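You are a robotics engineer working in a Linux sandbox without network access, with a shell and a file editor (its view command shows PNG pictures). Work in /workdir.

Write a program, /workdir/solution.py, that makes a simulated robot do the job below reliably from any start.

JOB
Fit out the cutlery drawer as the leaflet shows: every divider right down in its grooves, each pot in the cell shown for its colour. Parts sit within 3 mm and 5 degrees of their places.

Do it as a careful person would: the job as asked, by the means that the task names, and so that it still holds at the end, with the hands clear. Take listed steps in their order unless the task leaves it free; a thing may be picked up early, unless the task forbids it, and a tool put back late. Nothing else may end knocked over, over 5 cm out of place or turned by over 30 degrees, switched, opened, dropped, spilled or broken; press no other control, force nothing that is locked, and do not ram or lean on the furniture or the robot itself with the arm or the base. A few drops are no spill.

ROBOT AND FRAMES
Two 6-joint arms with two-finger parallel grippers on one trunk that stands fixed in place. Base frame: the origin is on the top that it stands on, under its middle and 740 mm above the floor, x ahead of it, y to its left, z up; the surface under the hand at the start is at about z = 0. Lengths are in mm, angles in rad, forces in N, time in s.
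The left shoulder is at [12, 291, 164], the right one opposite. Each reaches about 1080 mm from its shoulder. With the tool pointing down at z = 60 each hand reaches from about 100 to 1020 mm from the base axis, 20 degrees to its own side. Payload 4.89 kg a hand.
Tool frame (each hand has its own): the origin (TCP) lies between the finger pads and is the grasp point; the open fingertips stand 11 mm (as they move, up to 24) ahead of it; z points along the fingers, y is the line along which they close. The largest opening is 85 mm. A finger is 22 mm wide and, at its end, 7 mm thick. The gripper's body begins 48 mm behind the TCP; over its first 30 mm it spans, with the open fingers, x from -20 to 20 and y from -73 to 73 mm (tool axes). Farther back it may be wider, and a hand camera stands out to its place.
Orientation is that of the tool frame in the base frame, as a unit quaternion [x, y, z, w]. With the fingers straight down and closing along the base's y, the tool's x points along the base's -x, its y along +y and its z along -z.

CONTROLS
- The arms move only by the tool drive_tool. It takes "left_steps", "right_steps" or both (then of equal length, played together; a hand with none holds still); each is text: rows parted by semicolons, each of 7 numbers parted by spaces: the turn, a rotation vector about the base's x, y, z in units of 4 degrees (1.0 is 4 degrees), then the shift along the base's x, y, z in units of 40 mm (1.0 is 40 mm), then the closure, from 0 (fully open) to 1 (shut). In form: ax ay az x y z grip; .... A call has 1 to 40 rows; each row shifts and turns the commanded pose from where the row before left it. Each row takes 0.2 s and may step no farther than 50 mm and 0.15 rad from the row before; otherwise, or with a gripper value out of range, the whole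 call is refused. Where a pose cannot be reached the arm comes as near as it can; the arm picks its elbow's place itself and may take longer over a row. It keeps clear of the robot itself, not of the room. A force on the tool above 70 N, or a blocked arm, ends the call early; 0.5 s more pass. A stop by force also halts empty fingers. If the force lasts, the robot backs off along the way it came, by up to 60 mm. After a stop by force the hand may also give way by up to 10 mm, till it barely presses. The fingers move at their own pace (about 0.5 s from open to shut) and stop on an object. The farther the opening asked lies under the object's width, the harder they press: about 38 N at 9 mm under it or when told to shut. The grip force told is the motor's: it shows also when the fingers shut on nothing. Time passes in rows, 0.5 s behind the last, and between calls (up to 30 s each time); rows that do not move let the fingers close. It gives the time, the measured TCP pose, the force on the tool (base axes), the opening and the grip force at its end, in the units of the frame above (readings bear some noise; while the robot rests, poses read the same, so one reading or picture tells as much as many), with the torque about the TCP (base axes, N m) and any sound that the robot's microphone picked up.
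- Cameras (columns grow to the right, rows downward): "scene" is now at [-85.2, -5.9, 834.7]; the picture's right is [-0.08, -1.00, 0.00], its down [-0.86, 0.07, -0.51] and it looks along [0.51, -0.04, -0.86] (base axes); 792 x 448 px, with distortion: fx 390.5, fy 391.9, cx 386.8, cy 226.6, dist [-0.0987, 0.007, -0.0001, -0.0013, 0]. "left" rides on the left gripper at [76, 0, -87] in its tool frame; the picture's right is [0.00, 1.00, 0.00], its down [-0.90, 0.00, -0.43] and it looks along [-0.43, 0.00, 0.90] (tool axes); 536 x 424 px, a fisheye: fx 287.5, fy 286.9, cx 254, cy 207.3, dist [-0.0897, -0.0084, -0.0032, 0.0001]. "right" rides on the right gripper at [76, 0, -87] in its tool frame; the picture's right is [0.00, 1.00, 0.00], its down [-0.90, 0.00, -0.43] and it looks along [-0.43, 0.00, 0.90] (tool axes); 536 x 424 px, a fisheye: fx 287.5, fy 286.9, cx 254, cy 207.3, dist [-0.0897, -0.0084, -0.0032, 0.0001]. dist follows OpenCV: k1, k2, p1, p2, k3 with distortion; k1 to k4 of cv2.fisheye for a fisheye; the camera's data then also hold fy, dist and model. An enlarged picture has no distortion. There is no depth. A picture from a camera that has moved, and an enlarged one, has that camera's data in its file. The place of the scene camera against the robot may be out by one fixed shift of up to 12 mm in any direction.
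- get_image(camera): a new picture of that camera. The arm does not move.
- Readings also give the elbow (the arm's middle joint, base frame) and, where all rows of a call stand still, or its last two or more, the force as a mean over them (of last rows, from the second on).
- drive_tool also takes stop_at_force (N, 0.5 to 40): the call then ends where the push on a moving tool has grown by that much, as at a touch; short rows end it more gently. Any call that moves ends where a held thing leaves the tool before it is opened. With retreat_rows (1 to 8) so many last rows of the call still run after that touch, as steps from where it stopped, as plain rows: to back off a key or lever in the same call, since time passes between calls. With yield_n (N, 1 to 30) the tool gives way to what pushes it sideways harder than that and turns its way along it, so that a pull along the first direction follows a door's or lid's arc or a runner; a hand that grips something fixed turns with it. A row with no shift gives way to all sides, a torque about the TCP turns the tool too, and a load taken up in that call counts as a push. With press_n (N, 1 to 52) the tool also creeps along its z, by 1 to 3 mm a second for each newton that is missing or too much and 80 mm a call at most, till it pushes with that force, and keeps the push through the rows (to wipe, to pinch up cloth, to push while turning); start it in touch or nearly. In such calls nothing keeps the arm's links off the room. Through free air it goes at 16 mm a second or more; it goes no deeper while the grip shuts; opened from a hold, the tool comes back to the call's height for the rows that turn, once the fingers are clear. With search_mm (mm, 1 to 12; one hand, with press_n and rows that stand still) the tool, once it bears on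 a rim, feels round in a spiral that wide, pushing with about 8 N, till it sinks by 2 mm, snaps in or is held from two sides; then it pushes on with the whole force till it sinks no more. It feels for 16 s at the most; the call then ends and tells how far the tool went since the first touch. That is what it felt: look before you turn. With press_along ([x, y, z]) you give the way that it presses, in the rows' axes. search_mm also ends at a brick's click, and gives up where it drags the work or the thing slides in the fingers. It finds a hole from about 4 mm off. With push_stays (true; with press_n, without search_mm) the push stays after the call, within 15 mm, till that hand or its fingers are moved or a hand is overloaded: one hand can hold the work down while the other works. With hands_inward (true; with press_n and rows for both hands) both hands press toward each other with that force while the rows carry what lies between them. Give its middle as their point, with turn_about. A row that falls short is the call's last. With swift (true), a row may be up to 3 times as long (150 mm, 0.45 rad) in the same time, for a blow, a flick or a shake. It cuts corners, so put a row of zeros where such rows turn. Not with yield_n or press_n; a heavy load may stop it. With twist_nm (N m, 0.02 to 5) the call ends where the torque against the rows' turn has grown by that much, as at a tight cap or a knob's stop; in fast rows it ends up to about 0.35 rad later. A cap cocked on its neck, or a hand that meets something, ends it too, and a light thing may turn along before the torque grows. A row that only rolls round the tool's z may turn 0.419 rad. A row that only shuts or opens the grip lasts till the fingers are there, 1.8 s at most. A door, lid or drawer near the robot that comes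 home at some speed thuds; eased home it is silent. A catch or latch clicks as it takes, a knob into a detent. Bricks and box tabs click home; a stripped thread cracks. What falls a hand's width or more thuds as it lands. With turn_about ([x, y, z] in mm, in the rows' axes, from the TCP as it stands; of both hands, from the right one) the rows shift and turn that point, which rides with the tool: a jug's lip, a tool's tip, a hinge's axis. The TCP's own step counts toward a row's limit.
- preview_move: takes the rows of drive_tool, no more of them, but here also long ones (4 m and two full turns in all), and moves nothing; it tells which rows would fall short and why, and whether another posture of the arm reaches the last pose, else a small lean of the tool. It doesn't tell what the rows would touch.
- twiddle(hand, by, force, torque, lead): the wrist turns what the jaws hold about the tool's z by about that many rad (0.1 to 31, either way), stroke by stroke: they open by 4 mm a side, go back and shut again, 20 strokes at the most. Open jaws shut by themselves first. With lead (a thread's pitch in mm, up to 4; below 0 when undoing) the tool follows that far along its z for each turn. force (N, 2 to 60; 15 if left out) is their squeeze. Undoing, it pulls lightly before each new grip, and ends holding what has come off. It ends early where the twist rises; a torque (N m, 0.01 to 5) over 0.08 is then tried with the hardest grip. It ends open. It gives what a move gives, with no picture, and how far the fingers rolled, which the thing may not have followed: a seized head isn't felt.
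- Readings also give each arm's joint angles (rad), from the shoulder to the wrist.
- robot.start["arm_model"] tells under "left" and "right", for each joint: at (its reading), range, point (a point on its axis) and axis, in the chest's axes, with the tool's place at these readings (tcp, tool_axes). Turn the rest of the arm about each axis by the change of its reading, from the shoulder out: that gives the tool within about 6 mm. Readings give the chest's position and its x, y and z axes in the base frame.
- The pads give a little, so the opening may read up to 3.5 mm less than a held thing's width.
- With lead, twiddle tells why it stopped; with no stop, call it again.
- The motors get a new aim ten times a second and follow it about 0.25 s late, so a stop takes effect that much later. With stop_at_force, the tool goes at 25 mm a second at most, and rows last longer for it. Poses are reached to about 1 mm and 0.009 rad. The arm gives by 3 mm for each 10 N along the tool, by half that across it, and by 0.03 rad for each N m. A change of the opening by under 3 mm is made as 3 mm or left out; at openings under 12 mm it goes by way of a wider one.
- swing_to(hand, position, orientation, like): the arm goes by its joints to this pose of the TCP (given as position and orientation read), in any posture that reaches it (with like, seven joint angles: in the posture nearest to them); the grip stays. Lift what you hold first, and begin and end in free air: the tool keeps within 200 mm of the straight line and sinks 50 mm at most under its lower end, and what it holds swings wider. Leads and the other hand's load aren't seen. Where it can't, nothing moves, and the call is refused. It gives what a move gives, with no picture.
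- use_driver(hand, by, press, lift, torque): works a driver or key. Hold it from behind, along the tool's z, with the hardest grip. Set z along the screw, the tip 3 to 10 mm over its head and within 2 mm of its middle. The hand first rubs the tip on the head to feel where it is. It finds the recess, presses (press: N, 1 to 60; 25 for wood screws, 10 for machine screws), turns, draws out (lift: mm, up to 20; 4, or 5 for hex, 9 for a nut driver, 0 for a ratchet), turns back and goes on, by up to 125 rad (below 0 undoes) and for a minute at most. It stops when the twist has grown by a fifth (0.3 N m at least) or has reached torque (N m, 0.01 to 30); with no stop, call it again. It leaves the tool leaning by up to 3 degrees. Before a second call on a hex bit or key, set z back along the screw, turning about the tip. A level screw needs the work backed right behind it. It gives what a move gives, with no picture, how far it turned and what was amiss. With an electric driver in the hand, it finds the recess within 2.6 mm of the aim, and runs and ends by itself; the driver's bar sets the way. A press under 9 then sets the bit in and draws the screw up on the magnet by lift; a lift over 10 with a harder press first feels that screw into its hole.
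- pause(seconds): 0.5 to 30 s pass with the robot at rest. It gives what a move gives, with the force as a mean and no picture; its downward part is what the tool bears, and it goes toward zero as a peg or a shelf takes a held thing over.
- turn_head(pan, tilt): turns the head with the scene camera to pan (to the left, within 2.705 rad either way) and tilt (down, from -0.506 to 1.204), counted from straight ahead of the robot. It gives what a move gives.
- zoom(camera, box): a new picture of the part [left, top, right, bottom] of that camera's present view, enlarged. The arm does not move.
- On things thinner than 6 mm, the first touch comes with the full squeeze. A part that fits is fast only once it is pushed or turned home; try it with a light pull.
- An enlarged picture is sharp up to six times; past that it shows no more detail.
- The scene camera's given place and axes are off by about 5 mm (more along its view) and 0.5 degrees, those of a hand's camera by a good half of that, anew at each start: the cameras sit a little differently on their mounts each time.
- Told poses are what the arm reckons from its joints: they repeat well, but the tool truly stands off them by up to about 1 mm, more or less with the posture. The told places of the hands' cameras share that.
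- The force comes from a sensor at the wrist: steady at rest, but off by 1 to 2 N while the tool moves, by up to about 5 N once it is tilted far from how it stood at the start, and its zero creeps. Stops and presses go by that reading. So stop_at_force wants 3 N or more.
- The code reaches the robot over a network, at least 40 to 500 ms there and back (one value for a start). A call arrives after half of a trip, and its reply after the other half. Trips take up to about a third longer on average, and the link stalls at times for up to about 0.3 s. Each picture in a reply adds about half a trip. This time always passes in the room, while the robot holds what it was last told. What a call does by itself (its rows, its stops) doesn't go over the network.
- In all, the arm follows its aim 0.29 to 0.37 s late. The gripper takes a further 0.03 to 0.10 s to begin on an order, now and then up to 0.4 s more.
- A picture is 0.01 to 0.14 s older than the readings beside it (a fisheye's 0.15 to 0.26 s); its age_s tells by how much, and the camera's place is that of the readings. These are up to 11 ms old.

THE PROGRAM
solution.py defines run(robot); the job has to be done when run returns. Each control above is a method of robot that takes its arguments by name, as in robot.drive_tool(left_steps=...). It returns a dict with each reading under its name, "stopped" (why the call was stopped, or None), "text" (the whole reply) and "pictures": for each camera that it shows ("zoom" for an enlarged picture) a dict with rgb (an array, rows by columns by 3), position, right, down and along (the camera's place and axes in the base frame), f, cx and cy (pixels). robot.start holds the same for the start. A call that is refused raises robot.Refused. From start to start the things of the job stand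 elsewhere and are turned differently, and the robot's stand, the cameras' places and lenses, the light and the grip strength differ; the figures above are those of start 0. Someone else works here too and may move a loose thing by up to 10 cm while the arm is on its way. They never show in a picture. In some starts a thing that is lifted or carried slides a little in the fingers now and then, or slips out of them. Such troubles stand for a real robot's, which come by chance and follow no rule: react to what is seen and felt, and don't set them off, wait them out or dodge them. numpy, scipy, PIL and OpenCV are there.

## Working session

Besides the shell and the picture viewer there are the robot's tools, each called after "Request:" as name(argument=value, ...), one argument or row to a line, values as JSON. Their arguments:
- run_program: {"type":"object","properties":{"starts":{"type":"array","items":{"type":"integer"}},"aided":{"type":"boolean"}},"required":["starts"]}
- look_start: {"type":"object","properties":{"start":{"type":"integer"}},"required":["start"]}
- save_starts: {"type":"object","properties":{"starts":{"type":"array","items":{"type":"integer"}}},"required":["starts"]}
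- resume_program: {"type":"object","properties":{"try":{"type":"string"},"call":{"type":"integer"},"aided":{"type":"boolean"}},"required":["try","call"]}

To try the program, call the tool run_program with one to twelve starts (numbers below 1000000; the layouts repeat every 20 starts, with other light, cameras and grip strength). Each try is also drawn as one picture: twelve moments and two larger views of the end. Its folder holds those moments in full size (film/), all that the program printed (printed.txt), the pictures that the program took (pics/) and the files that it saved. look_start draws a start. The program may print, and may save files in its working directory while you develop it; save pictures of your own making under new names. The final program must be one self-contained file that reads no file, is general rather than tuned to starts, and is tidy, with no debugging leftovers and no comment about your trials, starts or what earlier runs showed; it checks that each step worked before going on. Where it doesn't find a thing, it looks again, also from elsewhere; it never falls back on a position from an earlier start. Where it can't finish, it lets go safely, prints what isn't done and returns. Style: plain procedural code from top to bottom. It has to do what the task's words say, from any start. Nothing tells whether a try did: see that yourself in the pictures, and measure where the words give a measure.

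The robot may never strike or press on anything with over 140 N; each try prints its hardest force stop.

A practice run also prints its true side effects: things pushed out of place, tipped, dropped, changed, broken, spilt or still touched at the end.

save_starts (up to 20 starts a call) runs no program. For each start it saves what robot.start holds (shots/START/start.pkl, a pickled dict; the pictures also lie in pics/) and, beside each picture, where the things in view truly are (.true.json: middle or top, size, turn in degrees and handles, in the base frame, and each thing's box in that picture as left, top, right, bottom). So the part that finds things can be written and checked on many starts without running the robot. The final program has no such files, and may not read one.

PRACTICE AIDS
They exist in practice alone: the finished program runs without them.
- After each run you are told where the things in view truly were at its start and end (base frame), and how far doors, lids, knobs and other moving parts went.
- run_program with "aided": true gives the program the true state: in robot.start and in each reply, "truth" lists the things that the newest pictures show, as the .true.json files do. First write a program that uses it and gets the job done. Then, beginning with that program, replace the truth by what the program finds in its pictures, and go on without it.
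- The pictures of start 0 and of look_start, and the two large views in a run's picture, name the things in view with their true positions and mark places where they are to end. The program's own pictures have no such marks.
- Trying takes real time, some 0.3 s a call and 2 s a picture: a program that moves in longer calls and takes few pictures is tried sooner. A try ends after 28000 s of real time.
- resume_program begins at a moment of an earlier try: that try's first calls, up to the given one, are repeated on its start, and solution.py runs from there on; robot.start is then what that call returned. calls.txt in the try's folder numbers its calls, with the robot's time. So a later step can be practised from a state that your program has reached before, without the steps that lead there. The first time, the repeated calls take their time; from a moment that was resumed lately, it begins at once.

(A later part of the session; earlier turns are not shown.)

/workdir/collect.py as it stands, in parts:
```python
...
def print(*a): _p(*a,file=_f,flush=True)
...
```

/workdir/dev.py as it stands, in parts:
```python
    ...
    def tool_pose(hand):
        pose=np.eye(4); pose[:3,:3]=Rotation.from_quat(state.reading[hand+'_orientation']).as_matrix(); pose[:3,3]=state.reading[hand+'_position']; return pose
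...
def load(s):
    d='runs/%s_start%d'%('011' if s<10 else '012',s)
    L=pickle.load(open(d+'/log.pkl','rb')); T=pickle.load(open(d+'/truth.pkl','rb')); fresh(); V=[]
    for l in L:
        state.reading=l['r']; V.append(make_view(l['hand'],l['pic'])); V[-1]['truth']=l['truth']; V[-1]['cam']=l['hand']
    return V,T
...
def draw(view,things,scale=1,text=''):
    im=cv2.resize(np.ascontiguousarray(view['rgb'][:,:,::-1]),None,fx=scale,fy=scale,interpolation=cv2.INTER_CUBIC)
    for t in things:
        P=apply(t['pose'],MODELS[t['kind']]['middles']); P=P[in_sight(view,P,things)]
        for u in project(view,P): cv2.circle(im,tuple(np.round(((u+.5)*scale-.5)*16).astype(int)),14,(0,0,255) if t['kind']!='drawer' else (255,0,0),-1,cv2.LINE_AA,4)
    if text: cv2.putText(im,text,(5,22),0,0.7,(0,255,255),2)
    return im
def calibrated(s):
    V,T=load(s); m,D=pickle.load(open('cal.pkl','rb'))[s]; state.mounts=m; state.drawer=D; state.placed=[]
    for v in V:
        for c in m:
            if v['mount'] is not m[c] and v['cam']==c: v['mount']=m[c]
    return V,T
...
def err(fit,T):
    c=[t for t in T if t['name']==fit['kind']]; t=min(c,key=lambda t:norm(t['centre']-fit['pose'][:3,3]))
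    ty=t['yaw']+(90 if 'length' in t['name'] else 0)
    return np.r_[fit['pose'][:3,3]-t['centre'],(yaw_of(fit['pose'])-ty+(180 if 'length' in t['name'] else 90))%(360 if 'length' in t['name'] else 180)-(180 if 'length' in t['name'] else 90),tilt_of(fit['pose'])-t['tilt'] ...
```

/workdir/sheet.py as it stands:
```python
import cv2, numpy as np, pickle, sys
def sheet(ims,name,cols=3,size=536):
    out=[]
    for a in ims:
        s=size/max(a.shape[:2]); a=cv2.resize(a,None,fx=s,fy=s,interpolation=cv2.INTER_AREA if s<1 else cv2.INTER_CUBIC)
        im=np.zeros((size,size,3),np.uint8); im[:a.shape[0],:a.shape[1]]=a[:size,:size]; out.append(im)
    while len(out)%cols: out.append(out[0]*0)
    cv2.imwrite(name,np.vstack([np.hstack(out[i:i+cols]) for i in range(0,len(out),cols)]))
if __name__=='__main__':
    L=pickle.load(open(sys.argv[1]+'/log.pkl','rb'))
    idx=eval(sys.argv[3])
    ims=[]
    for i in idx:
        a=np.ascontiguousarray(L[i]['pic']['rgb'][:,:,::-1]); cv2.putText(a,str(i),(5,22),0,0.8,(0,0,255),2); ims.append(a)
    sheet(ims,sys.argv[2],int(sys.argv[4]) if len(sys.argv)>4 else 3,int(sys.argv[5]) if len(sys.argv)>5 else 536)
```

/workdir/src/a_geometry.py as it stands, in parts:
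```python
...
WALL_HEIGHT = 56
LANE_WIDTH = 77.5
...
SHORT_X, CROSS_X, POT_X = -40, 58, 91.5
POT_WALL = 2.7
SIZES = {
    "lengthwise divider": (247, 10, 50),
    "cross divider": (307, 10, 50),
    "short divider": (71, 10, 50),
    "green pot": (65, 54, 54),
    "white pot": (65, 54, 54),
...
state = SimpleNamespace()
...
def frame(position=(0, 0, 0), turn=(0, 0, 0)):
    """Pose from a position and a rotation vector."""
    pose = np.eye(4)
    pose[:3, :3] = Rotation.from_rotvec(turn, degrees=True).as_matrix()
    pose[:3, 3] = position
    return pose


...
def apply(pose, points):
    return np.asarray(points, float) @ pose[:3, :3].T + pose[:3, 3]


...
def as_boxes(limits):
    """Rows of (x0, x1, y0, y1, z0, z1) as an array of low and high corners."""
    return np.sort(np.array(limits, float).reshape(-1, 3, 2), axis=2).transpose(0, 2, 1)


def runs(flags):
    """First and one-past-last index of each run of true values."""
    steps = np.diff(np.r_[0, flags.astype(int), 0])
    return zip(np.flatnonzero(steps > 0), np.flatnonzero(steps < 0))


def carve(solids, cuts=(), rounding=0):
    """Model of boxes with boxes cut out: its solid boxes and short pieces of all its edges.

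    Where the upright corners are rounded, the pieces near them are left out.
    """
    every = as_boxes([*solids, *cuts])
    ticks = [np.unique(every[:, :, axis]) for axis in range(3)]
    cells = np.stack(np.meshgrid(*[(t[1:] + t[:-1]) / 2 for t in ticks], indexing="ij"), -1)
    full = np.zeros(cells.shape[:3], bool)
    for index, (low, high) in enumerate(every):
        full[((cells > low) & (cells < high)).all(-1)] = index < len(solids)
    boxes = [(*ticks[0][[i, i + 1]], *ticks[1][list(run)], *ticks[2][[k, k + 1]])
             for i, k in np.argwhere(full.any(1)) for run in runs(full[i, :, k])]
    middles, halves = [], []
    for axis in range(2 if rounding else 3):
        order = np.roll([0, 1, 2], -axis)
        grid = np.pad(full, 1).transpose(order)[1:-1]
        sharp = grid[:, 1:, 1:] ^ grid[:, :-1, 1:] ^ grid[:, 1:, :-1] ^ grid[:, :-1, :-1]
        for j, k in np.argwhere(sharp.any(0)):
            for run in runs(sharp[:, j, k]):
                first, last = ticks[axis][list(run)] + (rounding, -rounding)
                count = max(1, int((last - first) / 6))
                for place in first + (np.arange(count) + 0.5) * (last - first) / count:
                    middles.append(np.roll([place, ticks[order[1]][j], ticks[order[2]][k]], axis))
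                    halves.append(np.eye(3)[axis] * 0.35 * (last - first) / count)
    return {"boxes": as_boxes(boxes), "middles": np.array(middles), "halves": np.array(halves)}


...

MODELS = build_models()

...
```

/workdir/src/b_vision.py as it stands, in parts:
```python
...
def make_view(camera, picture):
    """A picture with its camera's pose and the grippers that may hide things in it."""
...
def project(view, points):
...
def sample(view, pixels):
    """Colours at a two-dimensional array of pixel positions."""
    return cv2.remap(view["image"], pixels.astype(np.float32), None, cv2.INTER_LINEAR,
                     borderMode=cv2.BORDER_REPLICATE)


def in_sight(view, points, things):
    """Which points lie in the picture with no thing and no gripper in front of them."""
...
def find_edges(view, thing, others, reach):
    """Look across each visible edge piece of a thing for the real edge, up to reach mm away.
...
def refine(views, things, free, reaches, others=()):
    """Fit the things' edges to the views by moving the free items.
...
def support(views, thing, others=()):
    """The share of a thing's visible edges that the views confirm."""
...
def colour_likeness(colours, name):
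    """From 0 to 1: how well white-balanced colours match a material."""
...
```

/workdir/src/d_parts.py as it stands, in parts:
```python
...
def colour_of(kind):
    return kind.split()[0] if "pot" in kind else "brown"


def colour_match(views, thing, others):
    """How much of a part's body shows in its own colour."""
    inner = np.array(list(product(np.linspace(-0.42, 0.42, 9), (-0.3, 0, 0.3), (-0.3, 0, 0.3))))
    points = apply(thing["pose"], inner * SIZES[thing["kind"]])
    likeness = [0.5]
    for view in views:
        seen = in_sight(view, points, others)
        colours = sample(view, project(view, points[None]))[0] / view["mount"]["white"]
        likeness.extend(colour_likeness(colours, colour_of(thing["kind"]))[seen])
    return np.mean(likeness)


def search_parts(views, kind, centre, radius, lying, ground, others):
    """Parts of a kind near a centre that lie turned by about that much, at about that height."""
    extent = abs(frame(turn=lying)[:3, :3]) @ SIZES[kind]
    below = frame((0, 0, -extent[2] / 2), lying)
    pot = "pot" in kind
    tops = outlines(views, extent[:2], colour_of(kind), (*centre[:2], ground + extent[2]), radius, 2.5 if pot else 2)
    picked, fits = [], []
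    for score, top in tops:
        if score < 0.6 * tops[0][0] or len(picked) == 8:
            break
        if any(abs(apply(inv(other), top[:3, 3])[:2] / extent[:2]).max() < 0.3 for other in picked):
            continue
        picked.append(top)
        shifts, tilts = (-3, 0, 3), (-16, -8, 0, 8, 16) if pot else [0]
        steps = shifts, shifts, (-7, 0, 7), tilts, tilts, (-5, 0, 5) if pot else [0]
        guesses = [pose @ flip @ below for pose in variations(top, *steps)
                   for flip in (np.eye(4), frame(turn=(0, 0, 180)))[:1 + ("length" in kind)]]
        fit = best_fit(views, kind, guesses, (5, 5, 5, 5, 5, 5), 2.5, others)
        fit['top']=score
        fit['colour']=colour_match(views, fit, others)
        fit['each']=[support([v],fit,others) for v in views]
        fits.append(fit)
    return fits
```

View /workdir/v/a.png

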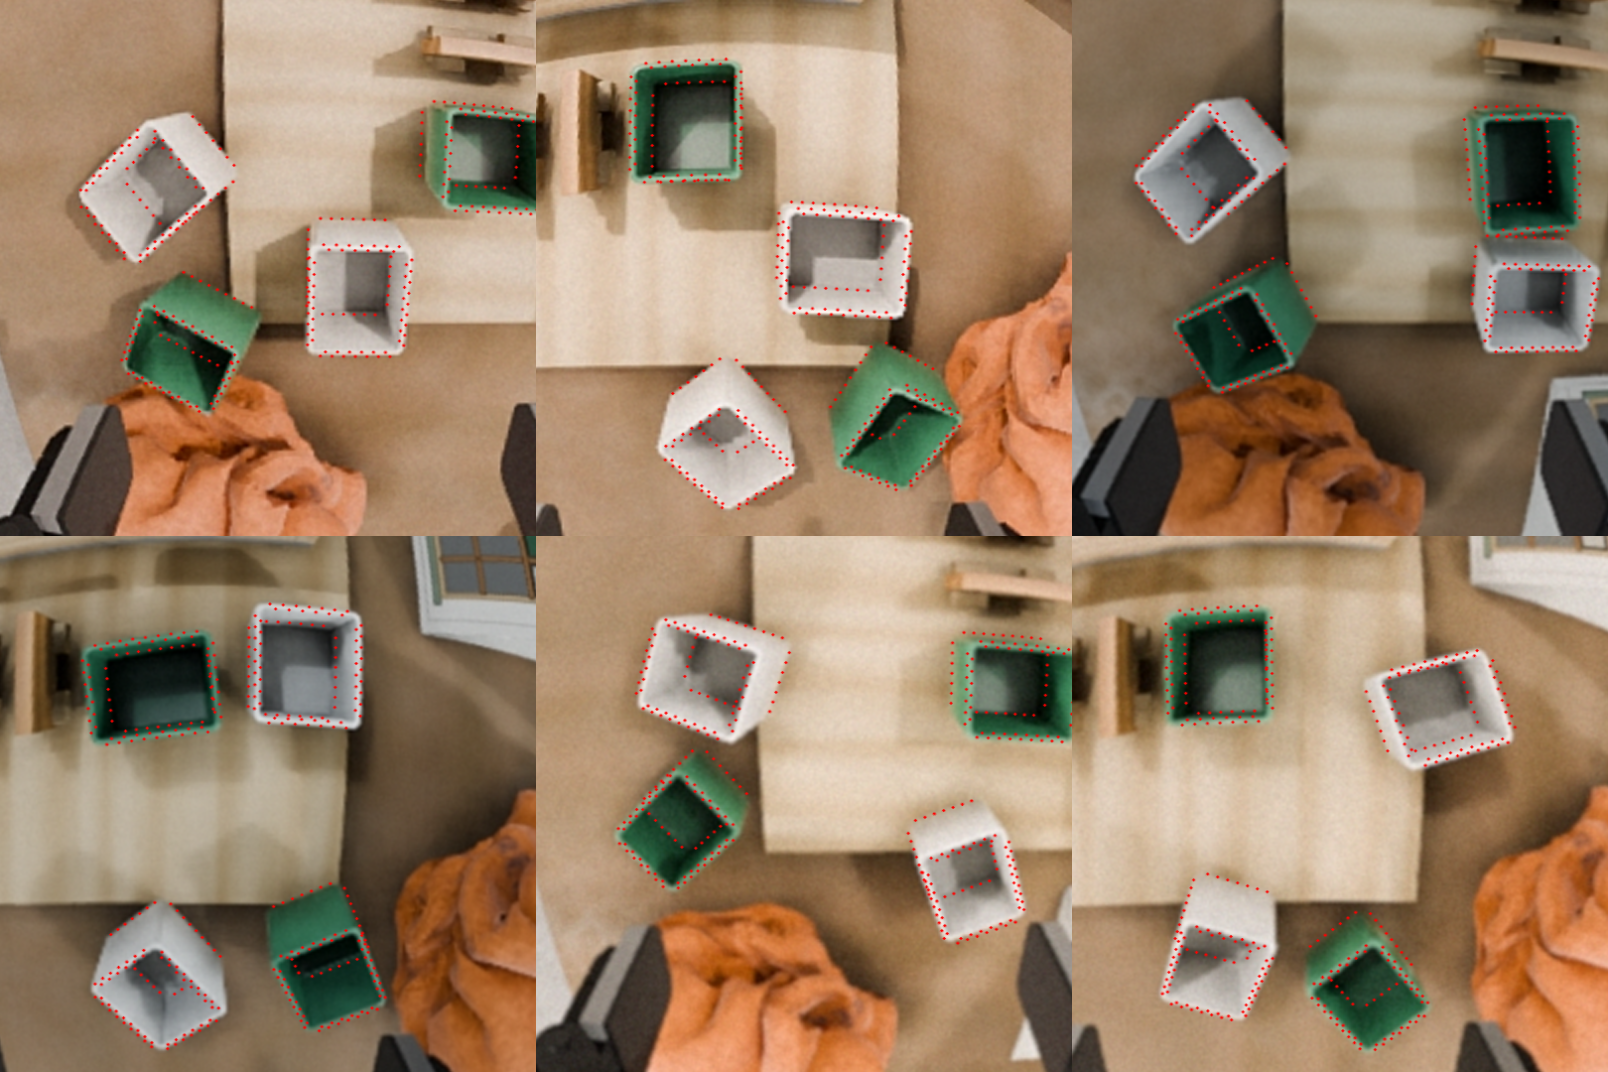

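```bash
cd /workdir && cat > t5.py <<'EOF'
from dev import *
ims=[]
for s,idx in ((7,(4,5)),(3,(4,5))):
    m,D=pickle.load(open('cal.pkl','rb'))[s]; state.mounts=m
    L=pickle.load(open('runs/010_start%d/log.pkl'%s,'rb'))
    ab=[i for i,l in enumerate(L) if l['tag']=='above pot']
    for i in [idx[1]]+ab[:2]:
        l=L[i]; state.reading=l['r']; v=make_view(l['hand'],l['pic'])
        P=[dict(kind=t['name'],pose=frame(t['centre'],(0,0,t['yaw']))) for t in l['truth'] if 'pot' in t['name'] and t['tilt']==0]
        c=min(P,key=lambda t:norm(t['pose'][:2,3]-tool_pose('right')[:2,3])) if i>5 else P[0]
        sc=3; u=(project(v,c['pose'][:3,3])*sc).astype(int); im=cv2.copyMakeBorder(draw(v,P,sc),300,300,300,300,0)
        ims.append(im[u[1]+30:u[1]+570,u[0]+30:u[0]+570])
sheet(ims,'v/a.png')
EOF
python3 t5.py
```

```text
(no output)
```

View /workdir/v/a.png

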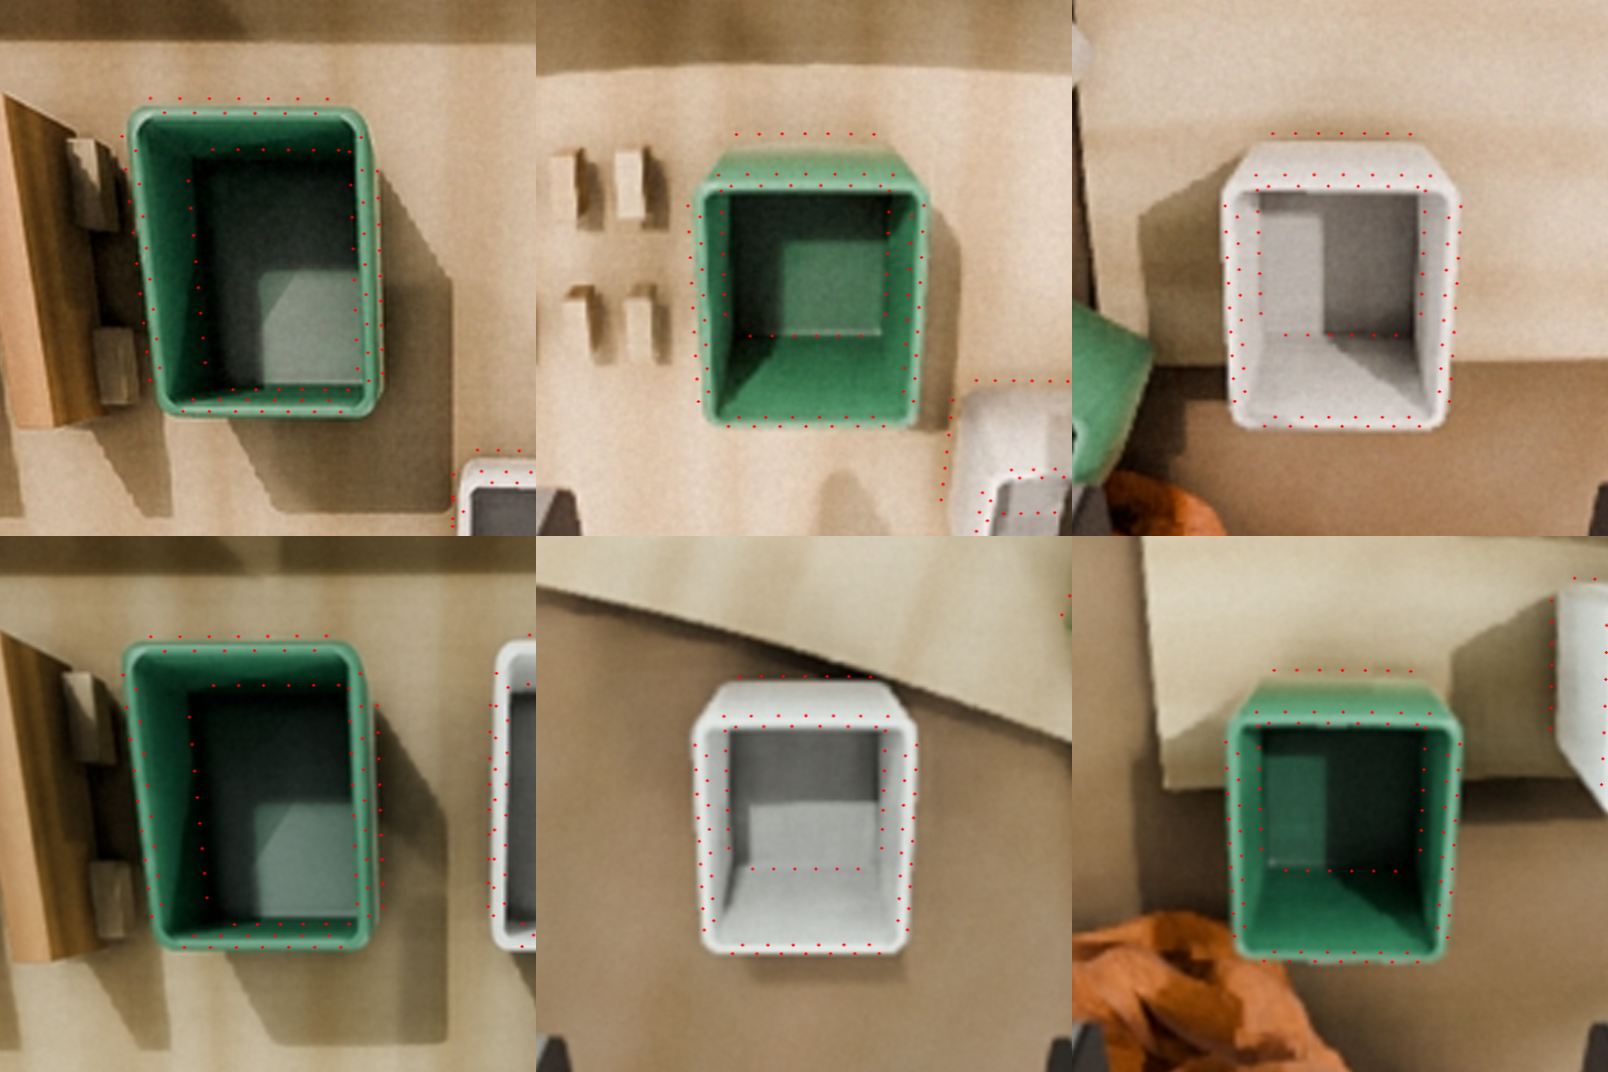

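```bash
cd /workdir && cat > t5.py <<'EOF'
from dev import *
G=[]
cal=pickle.load(open('cal.pkl','rb'))
for s in (1,2,3,6,7):
    m,D=cal[s]; state.mounts=m
    L=pickle.load(open('runs/%s_start%d/log.pkl'%('009' if s==1 else '010',s),'rb'))
    for i,l in enumerate(L):
        if l['tag'] in('above pot','potsAz','potsBz'):
            state.reading=l['r']; v=make_view(l['hand'],l['pic'])
            P=[dict(kind=t['name'],pose=frame(t['centre'],(0,0,t['yaw']))) for t in l['truth'] if 'pot' in t['name'] and t['tilt']==0 and t['centre'][2]<42]
            for p in P:
                if norm(p['pose'][:2,3]-tool_pose('right')[:2,3])<130: G.append((v,p,p['pose'],[o for o in P if o is not p]))
print(len(G))
q=np.array([0.2,1.5,0.8,2.7,3.0,0.]) # inset, bottom up, top down, inner inset, floor up
def model(q): return carve([(q[0]-32.5,32.5-q[0],q[0]-27,27-q[0],q[1]-27,27-q[2])],[(q[3]-32.5,32.5-q[3],q[3]-27,27-q[3],q[4]-27,30)],5)
for it in range(7):
    M=MODELS['green pot']=MODELS['white pot']=model(q); A=[];B=[];W=[];fam=[]
    for v,p,e,o in G:
        refine([v],[p],[(p,e,(1.5,1.5,.3,.1,.1,1))],(2.5,1.5),o)
        P,sl,off,d=find_edges(v,p,o,1.5); Lc=apply(inv(p['pose']),P); sl=sl@p['pose'][:3,:3]
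        isx=(32.5-abs(Lc[:,0]))<(27-abs(Lc[:,1])); ins=np.minimum(32.5-abs(Lc[:,0]),27-abs(Lc[:,1]))
        gin=-np.where(isx,sl[:,0]*np.sign(Lc[:,0]),sl[:,1]*np.sign(Lc[:,1])); outer=ins<1.5; top=Lc[:,2]>0; n=norm(sl,axis=1)
        A.append(np.c_[gin*outer,sl[:,2]*(outer&~top),-sl[:,2]*top,gin*~outer,sl[:,2]*(~outer&~top)]/n[:,None]); B.append(off/n); W.append(d); fam.append(outer*2+top)
    A,B,W,fam=map(np.concatenate,(A,B,W,fam)); w=W/(1+(B/0.5)**2)
    q[:5]+=1.3*np.linalg.solve(A.T*w@A+np.eye(5),A.T@(w*B)); print(q[:5],[ (round(np.mean(W[fam==k]>.5),2),round(float(np.median(abs(B[(fam==k)&(W>.5)]))),2)) for k in range(4)],np.mean([support([v],p,o) for v,p,e,o in G]).round(3))
EOF
python3 t5.py
```

```text
62
[-0.12  4.95  0.94  2.73  2.57] [(np.float64(0.69), 0.56), (np.float64(0.94), 0.17), (np.float64(0.88), 0.42), (np.float64(0.89), 0.38)] 0.679
[-0.2   5.9   0.95  2.75  1.92] [(np.float64(0.66), 0.66), (np.float64(0.94), 0.17), (np.float64(0.89), 0.26), (np.float64(0.9), 0.19)] 0.715
[-0.22  6.29  0.91  2.76  1.23] [(np.float64(0.67), 0.72), (np.float64(0.94), 0.17), (np.float64(0.88), 0.26), (np.float64(0.9), 0.17)] 0.715
[-0.22  6.47  0.87  2.77  0.55] [(np.float64(0.66), 0.74), (np.float64(0.94), 0.18), (np.float64(0.88), 0.24), (np.float64(0.9), 0.17)] 0.713
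[-0.21  6.59  0.82  2.77 -0.16] [(np.float64(0.66), 0.74), (np.float64(0.94), 0.18), (np.float64(0.88), 0.24), (np.float64(0.9), 0.17)] 0.713
[-0.21  6.67  0.77  2.78 -0.82] [(np.float64(0.66), 0.75), (np.float64(0.94), 0.18), (np.float64(0.88), 0.24), (np.float64(0.9), 0.18)] 0.713
[-0.2   6.73  0.72  2.78 -1.49] [(np.float64(0.66), 0.75), (np.float64(0.94), 0.18), (np.float64(0.88), 0.24), (np.float64(0.9), 0.18)] 0.712
```

```bash
cd /workdir && python3 - <<'EOF'
s=open('t5.py').read()
a=s.index('q=np.array')
s=s[:a]+'''
for s in range(20):
    V,T=calibrated(s)
    P=[dict(kind=t['name'],pose=frame(t['centre'],(0,0,t['yaw']))) for t in T if 'pot' in t['name'] and t['tilt']==0]
    for v in (V[10],V[11],V[15],V[16]):
        for p in P: G.append((v,dict(p),p['pose'],[o for o in P if o is not p]))
q=np.array([[3,3],[2.75,53],[1.5,2.5],[-0.2,53]],float) # floor, inner rim, foot, outer rim : inset, z
def model(q):
    mid=[];hal=[]
    for ins,z in q:
        for a,(u,w) in enumerate(((32.5,27),(27,32.5))):
            for t in np.linspace(7-u,u-7,8):
                for sg in (-1,1):
                    mid.append([t,sg*(w-ins),z-27] if a==0 else [sg*(w-ins),t,z-27]); hal.append(np.eye(3)[a]*2.3)
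    m=carve([(-32.5+.3,32.5-.3,-27+.3,27-.3,-18,25.7)],[(-30.2,30.2,-24.7,24.7,-30,30)])
    return dict(boxes=np.r_[m['boxes'],as_boxes([(-27,27,-22,22,-27,-25)])],middles=np.array(mid),halves=np.array(hal))
for it in range(6):
    M=MODELS['green pot']=MODELS['white pot']=model(q); A=[];B=[];W=[];fam=[]
    for v,p,e,o in G:
        refine([v],[p],[(p,e,(1.5,1.5,.3,.1,.1,1))],(2.5,1.5),o)
        P,sl,off,d=find_edges(v,p,o,2); Lc=apply(inv(p['pose']),P); sl=sl@p['pose'][:3,:3]
        isx=(32.5-abs(Lc[:,0]))<(27-abs(Lc[:,1])); ins=np.minimum(32.5-abs(Lc[:,0]),27-abs(Lc[:,1]))
        gin=-np.where(isx,sl[:,0]*np.sign(Lc[:,0]),sl[:,1]*np.sign(Lc[:,1])); n=norm(sl,axis=1)
        A.append(np.c_[gin,sl[:,2]]/n[:,None]); B.append(off/n); W.append(d); fam.append(norm(np.c_[ins,Lc[:,2]+27][:,None]-q,axis=2).argmin(1))
    A,B,W,fam=map(np.concatenate,(A,B,W,fam)); w=W/(1+(B/0.6)**2)
    for k in range(4):
        m=fam==k; q[k]+=1.3*np.linalg.solve(A[m].T*w[m]@A[m]+np.eye(2)*5,A[m].T@(w[m]*B[m]))
    print(q.ravel(),[ (int((fam==k).sum()),round(float(np.mean(W[fam==k]>.5)),2),round(float(np.median(abs(B[(fam==k)&(W>.5)]))),2)) for k in range(4)])
'''
open('t5.py','w').write(s)
EOF
python3 t5.py
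```

```text
62
[ 2.95  2.93  2.99 53.31  1.48  1.66 -0.46 53.08] [(5502, 0.73, 0.61), (9757, 0.94, 0.33), (5579, 0.77, 0.82), (9751, 0.86, 0.32)]
[ 2.91  2.88  3.06 53.44  1.49  1.15 -0.53 53.17] [(5581, 0.73, 0.64), (9757, 0.95, 0.27), (5826, 0.78, 0.64), (9751, 0.85, 0.26)]
[ 2.86  2.78  3.07 53.51  1.55  0.86 -0.54 53.24] [(5611, 0.73, 0.65), (9757, 0.95, 0.27), (6001, 0.78, 0.56), (9751, 0.85, 0.25)]
[ 2.8   2.63  3.08 53.56  1.61  0.7  -0.54 53.29] [(5627, 0.74, 0.66), (9756, 0.95, 0.27), (6182, 0.79, 0.56), (9751, 0.85, 0.25)]
[ 2.7   2.34  3.08 53.6   1.68  0.62 -0.54 53.34] [(5657, 0.75, 0.69), (9756, 0.95, 0.27), (6230, 0.79, 0.58), (9751, 0.85, 0.25)]
[ 2.57  1.94  3.09 53.64  1.73  0.58 -0.54 53.39] [(5692, 0.78, 0.74), (9755, 0.95, 0.27), (6220, 0.79, 0.59), (9751, 0.85, 0.25)]
```

```bash
cd /workdir && python3 - <<'EOF'
s=open('src/a_geometry.py').read()
a=s.index('def carve'); b=s.index('MODELS = build_models()')
s=s[:a]+'''def carve(solids, cuts):
    """Boxes with boxes cut out of them: gives the solid boxes that remain, and their edges."""
    every = as_boxes([*solids, *cuts])
    ticks = [np.unique(every[:, :, axis]) for axis in range(3)]
    cells = np.stack(np.meshgrid(*[(t[1:] + t[:-1]) / 2 for t in ticks], indexing="ij"), -1)
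    full = np.zeros(cells.shape[:3], bool)
    for index, (low, high) in enumerate(every):
        full[((cells > low) & (cells < high)).all(-1)] = index < len(solids)
    boxes = [(*ticks[0][[i, i + 1]], *ticks[1][list(run)], *ticks[2][[k, k + 1]])
             for i, k in np.argwhere(full.any(1)) for run in runs(full[i, :, k])]
    edges = []
    for axis in range(3):
        order = np.roll([0, 1, 2], -axis)
        grid = np.pad(full, 1).transpose(order)[1:-1]
        sharp = grid[:, 1:, 1:] ^ grid[:, :-1, 1:] ^ grid[:, 1:, :-1] ^ grid[:, :-1, :-1]
        edges += [[np.roll([ticks[axis][end], ticks[order[1]][j], ticks[order[2]][k]], axis) for end in run]
                  for j, k in np.argwhere(sharp.any(0)) for run in runs(sharp[:, j, k])]
    return boxes, edges


def pot_shape():
    """A pot is rounded, so its edges show as rings and posts a little off its box."""
    boxes, _ = carve([(-30.8, 30.8, -25.3, 25.3, -26.4, 26.4)], [(-29.7, 29.7, -24.2, 24.2, -24.2, 30)])
    edges = [[(a * 31.3, b * 25.8, -20), (a * 31.3, b * 25.8, 20)] for a, b in product((-1, 1), repeat=2)]
    for (inset, z), side in product(((-0.3, 26.4), (2.9, 26.4), (1.7, -26.4), (2.8, -24.2)), (-1, 1)):
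        x, y = 32.5 - inset, 27 - inset
        edges += [[(-27, side * y, z), (27, side * y, z)], [(side * x, -21.5, z), (side * x, 21.5, z)]]
    return boxes, edges


def build_models():
    """For each kind of thing its solid boxes, and its edges cut into short pieces."""
    ribs = LANE_WIDTH * np.array([-1, 0, 1])
    shapes = {
        "drawer": carve([(-132, 132, -162, 162, -8, WALL_HEIGHT), (-150, -132, -175, 175, -8, 72)],
                        [(-120, 120, -150, 150, 0, 60),
                         (SHORT_X - 5.4, SHORT_X + 5.4, -152.65, 152.65, 0, 60),
                         (CROSS_X - 5.4, CROSS_X + 5.4, -154.5, 154.5, 0, 60),
                         *[(-124.5, 124.5, y - 5.4, y + 5.4, 0, 60) for y in ribs]]),
        "lengthwise divider": carve([(-123.5, 123.5, -5, 5, -25, 25)],
                                    [(CROSS_X - 6, CROSS_X + 6, -6, 6, 0, 30),
                                     (SHORT_X - 5.4, SHORT_X + 5.4, 2.35, 6, -30, 30),
                                     (SHORT_X - 5.4, SHORT_X + 5.4, -2.35, -6, -30, 30)]),
        "cross divider": carve([(-153.5, 153.5, -5, 5, -25, 25)], [(x - 6, x + 6, -6, 6, -30, 0) for x in ribs]),
        "short divider": carve([(-35.5, 35.5, -5, 5, -25, 25)], []),
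        "green pot": pot_shape(),
        "white pot": pot_shape(),
    }
    models = {}
    for kind, (boxes, edges) in shapes.items():
        middles, halves = [], []
        for first, last in np.array(edges, float):
            count = max(1, int(norm(last - first) / 6))
            middles += [first + (index + 0.5) / count * (last - first) for index in range(count)]
            halves += [0.35 / count * (last - first)] * count
        models[kind] = {"boxes": as_boxes(boxes), "middles": np.array(middles), "halves": np.array(halves)}
    return models


'''+s[b:]
s=s.replace("POT_WALL = 2.7\n","")
open('src/a_geometry.py','w').write(s)
s=open('src/d_parts.py').read()
a=s.index('def colour_match'); b=s.index('def search_parts')
s=s[:a]+'''def colour_match(views, thing, others):
    """How much of a part's sides shows in its own colour."""
    sides = [(x, y, z) for x, y, z in product(np.linspace(-0.42, 0.42, 7), (-0.35, 0, 0.35), (-0.2, 0.1, 0.4))
             if y or abs(x) > 0.4]
    points = apply(thing["pose"], np.array(sides) * SIZES[thing["kind"]])
    likeness = [0.5]
    for view in views:
        colours = sample(view, project(view, points[None]))[0] / view["mount"]["white"]
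        likeness.extend(colour_likeness(colours, colour_of(thing["kind"]))[in_sight(view, points, others)])
    return np.mean(likeness)


'''+s[b:]
open('src/d_parts.py','w').write(s)
EOF
cat > t4.py <<'EOF'
from dev import *
ims=[]; good=[]; 
for s in eval(sys.argv[1]):
    V,T=calibrated(s); D=state.drawer; t0=time.time()
    W=[V[i] for i in eval(sys.argv[2])]; al=[]
    for kind in ('green pot','white pot'):
        F=search_parts(W,kind,apply(D['pose'],(80,-350,0)),190,(0,0,0),7,[D]); F.sort(key=lambda f:-f['support']*f['colour'])
        for k,f in enumerate(F):
            e=err(f,T); ok=abs(e[:3]).max()<3 and abs(e[3:]).max()<3.5
            if ok and k<2: good.append(np.r_[f['top'],f['support'],f['colour'],min(f['each']),e])
            else: print(s,k,kind[:5],'top %.2f sup %.2f col %.2f'%(f['top'],f['support'],f['colour']),np.array(f['each']),e.round(1))
        if len(F)<2: print(s,kind,'missing')
good=np.array(good); print(len(good),good.min(0),good.mean(0),good.std(0),sep='\n')
EOF
python3 t4.py "range(20)" "[10,15]"; python3 t4.py "range(20)" "[10,11,15]"
```

```text
0 1 white top 0.84 sup 0.60 col 0.99 [0.53 0.64] [ 3.8 -0.1 -2.1 -0.   6.3]
2 1 green top 0.74 sup 0.69 col 0.84 [0.66 0.69] [-0.7 -0.9  3.3  0.1  1.2]
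2 1 white top 0.57 sup 0.37 col 0.93 [0.36 0.36] [ 13.2   0.7  -9.3 -89.  -16.1]
6 0 green top 0.72 sup 0.60 col 0.99 [0.6  0.57] [-1.3  1.3  3.2  0.7 -5.7]
7 2 white top 0.57 sup 0.70 col 0.16 [0.66 0.7 ] [-79.5  73.1   0.3 -89.    1.3]
9 1 white top 0.61 sup 0.35 col 0.92 [0.36 0.33] [  2.5  -9.    0.1 -86.4 -11.3]
9 2 white top 0.49 sup 0.30 col 0.96 [0.26 0.33] [ 2.8  9.3 11.3  5.5 -6.8]
9 3 white top 0.51 sup 0.66 col 0.09 [0.65 0.64] [-85.3   0.4   1.3  -0.4   0.6]
12 2 white top 0.53 sup 0.70 col 0.14 [0.64 0.74] [-0.4 99.8  1.1  0.4  1.5]
13 1 white top 0.86 sup 0.65 col 0.99 [0.72 0.55] [-0.1 -3.2 -0.6 -0.8  6.7]
15 0 green top 0.87 sup 0.70 col 0.99 [0.63 0.73] [ 3.1 -0.6 -1.7  0.5  6.5]
15 2 white top 0.55 sup 0.72 col 0.15 [0.66 0.75] [-85.6  -0.3  -0.3  -0.    0.7]
16 1 green top 0.75 sup 0.45 col 0.94 [0.42 0.45] [  2.8  -7.6  -4.6 -84.1   3.9]
17 1 green top 0.71 sup 0.59 col 0.77 [0.53 0.62] [-0.6  0.4 -3.4 -0.3  1.4]
17 1 white top 0.62 sup 0.61 col 0.99 [0.61 0.58] [ 0.3 -0.3  0.2  0.2  3.6]
17 2 white top 0.53 sup 0.59 col 0.14 [0.53 0.62] [-119.6    1.4   -3.4  -57.3    1.4]
18 0 green top 0.89 sup 0.61 col 0.99 [0.56 0.62] [ 3.1 -1.7 -2.1  0.3  6.5]
18 2 white top 0.51 sup 0.66 col 0.11 [0.64 0.65] [-85.8  -1.5   0.5   0.4   1.5]
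69
[ 0.64  0.59  0.73  0.53 -1.71 -1.98 -1.79 -0.96 -0.95]
[ 0.81  0.7   0.95  0.66 -0.22 -0.25  0.66  0.01  0.8 ]
[0.06 0.06 0.07 0.06 0.72 0.76 0.88 0.36 0.73]
2 1 white top 0.61 sup 0.34 col 0.93 [0.34 0.33 0.33] [ 10.7   4.1  -7.6 -87.8  -8.9]
6 0 green top 0.71 sup 0.56 col 0.99 [0.57 0.54 0.53] [-0.6  0.7  1.7 -0.4 -6.1]
7 2 white top 0.53 sup 0.69 col 0.15 [0.66 0.64 0.72] [-79.3  73.    0.2 -88.8   0.9]
9 2 white top 0.48 sup 0.67 col 0.09 [0.64 0.63 0.68] [-84.9   0.4   1.3  -0.2   0.4]
15 0 green top 0.85 sup 0.72 col 0.97 [0.64 0.79 0.65] [ 2.5 -0.5 -1.  -0.1  6. ]
15 2 white top 0.51 sup 0.72 col 0.13 [0.67 0.7  0.71] [-85.1  -0.6   0.6   0.1   0.5]
17 2 white top 0.60 sup 0.35 col 1.00 [0.29 0.3  0.43] [-1.1 -1.7  1.6  0.5 15.8]
17 3 white top 0.48 sup 0.62 col 0.12 [0.57 0.58 0.66] [-119.2    1.    -0.3  -56.6    1.1]
18 0 green top 0.87 sup 0.64 col 0.98 [0.57 0.72 0.58] [ 2.4 -1.6 -0.5 -0.4  6.3]
76
[ 0.65  0.54  0.75  0.44 -1.4  -1.73 -1.23 -1.19 -3.  ]
[ 0.8   0.7   0.95  0.64 -0.1  -0.28  0.57  0.05  0.66]
[0.05 0.06 0.07 0.06 0.63 0.71 0.75 0.34 0.65]
```

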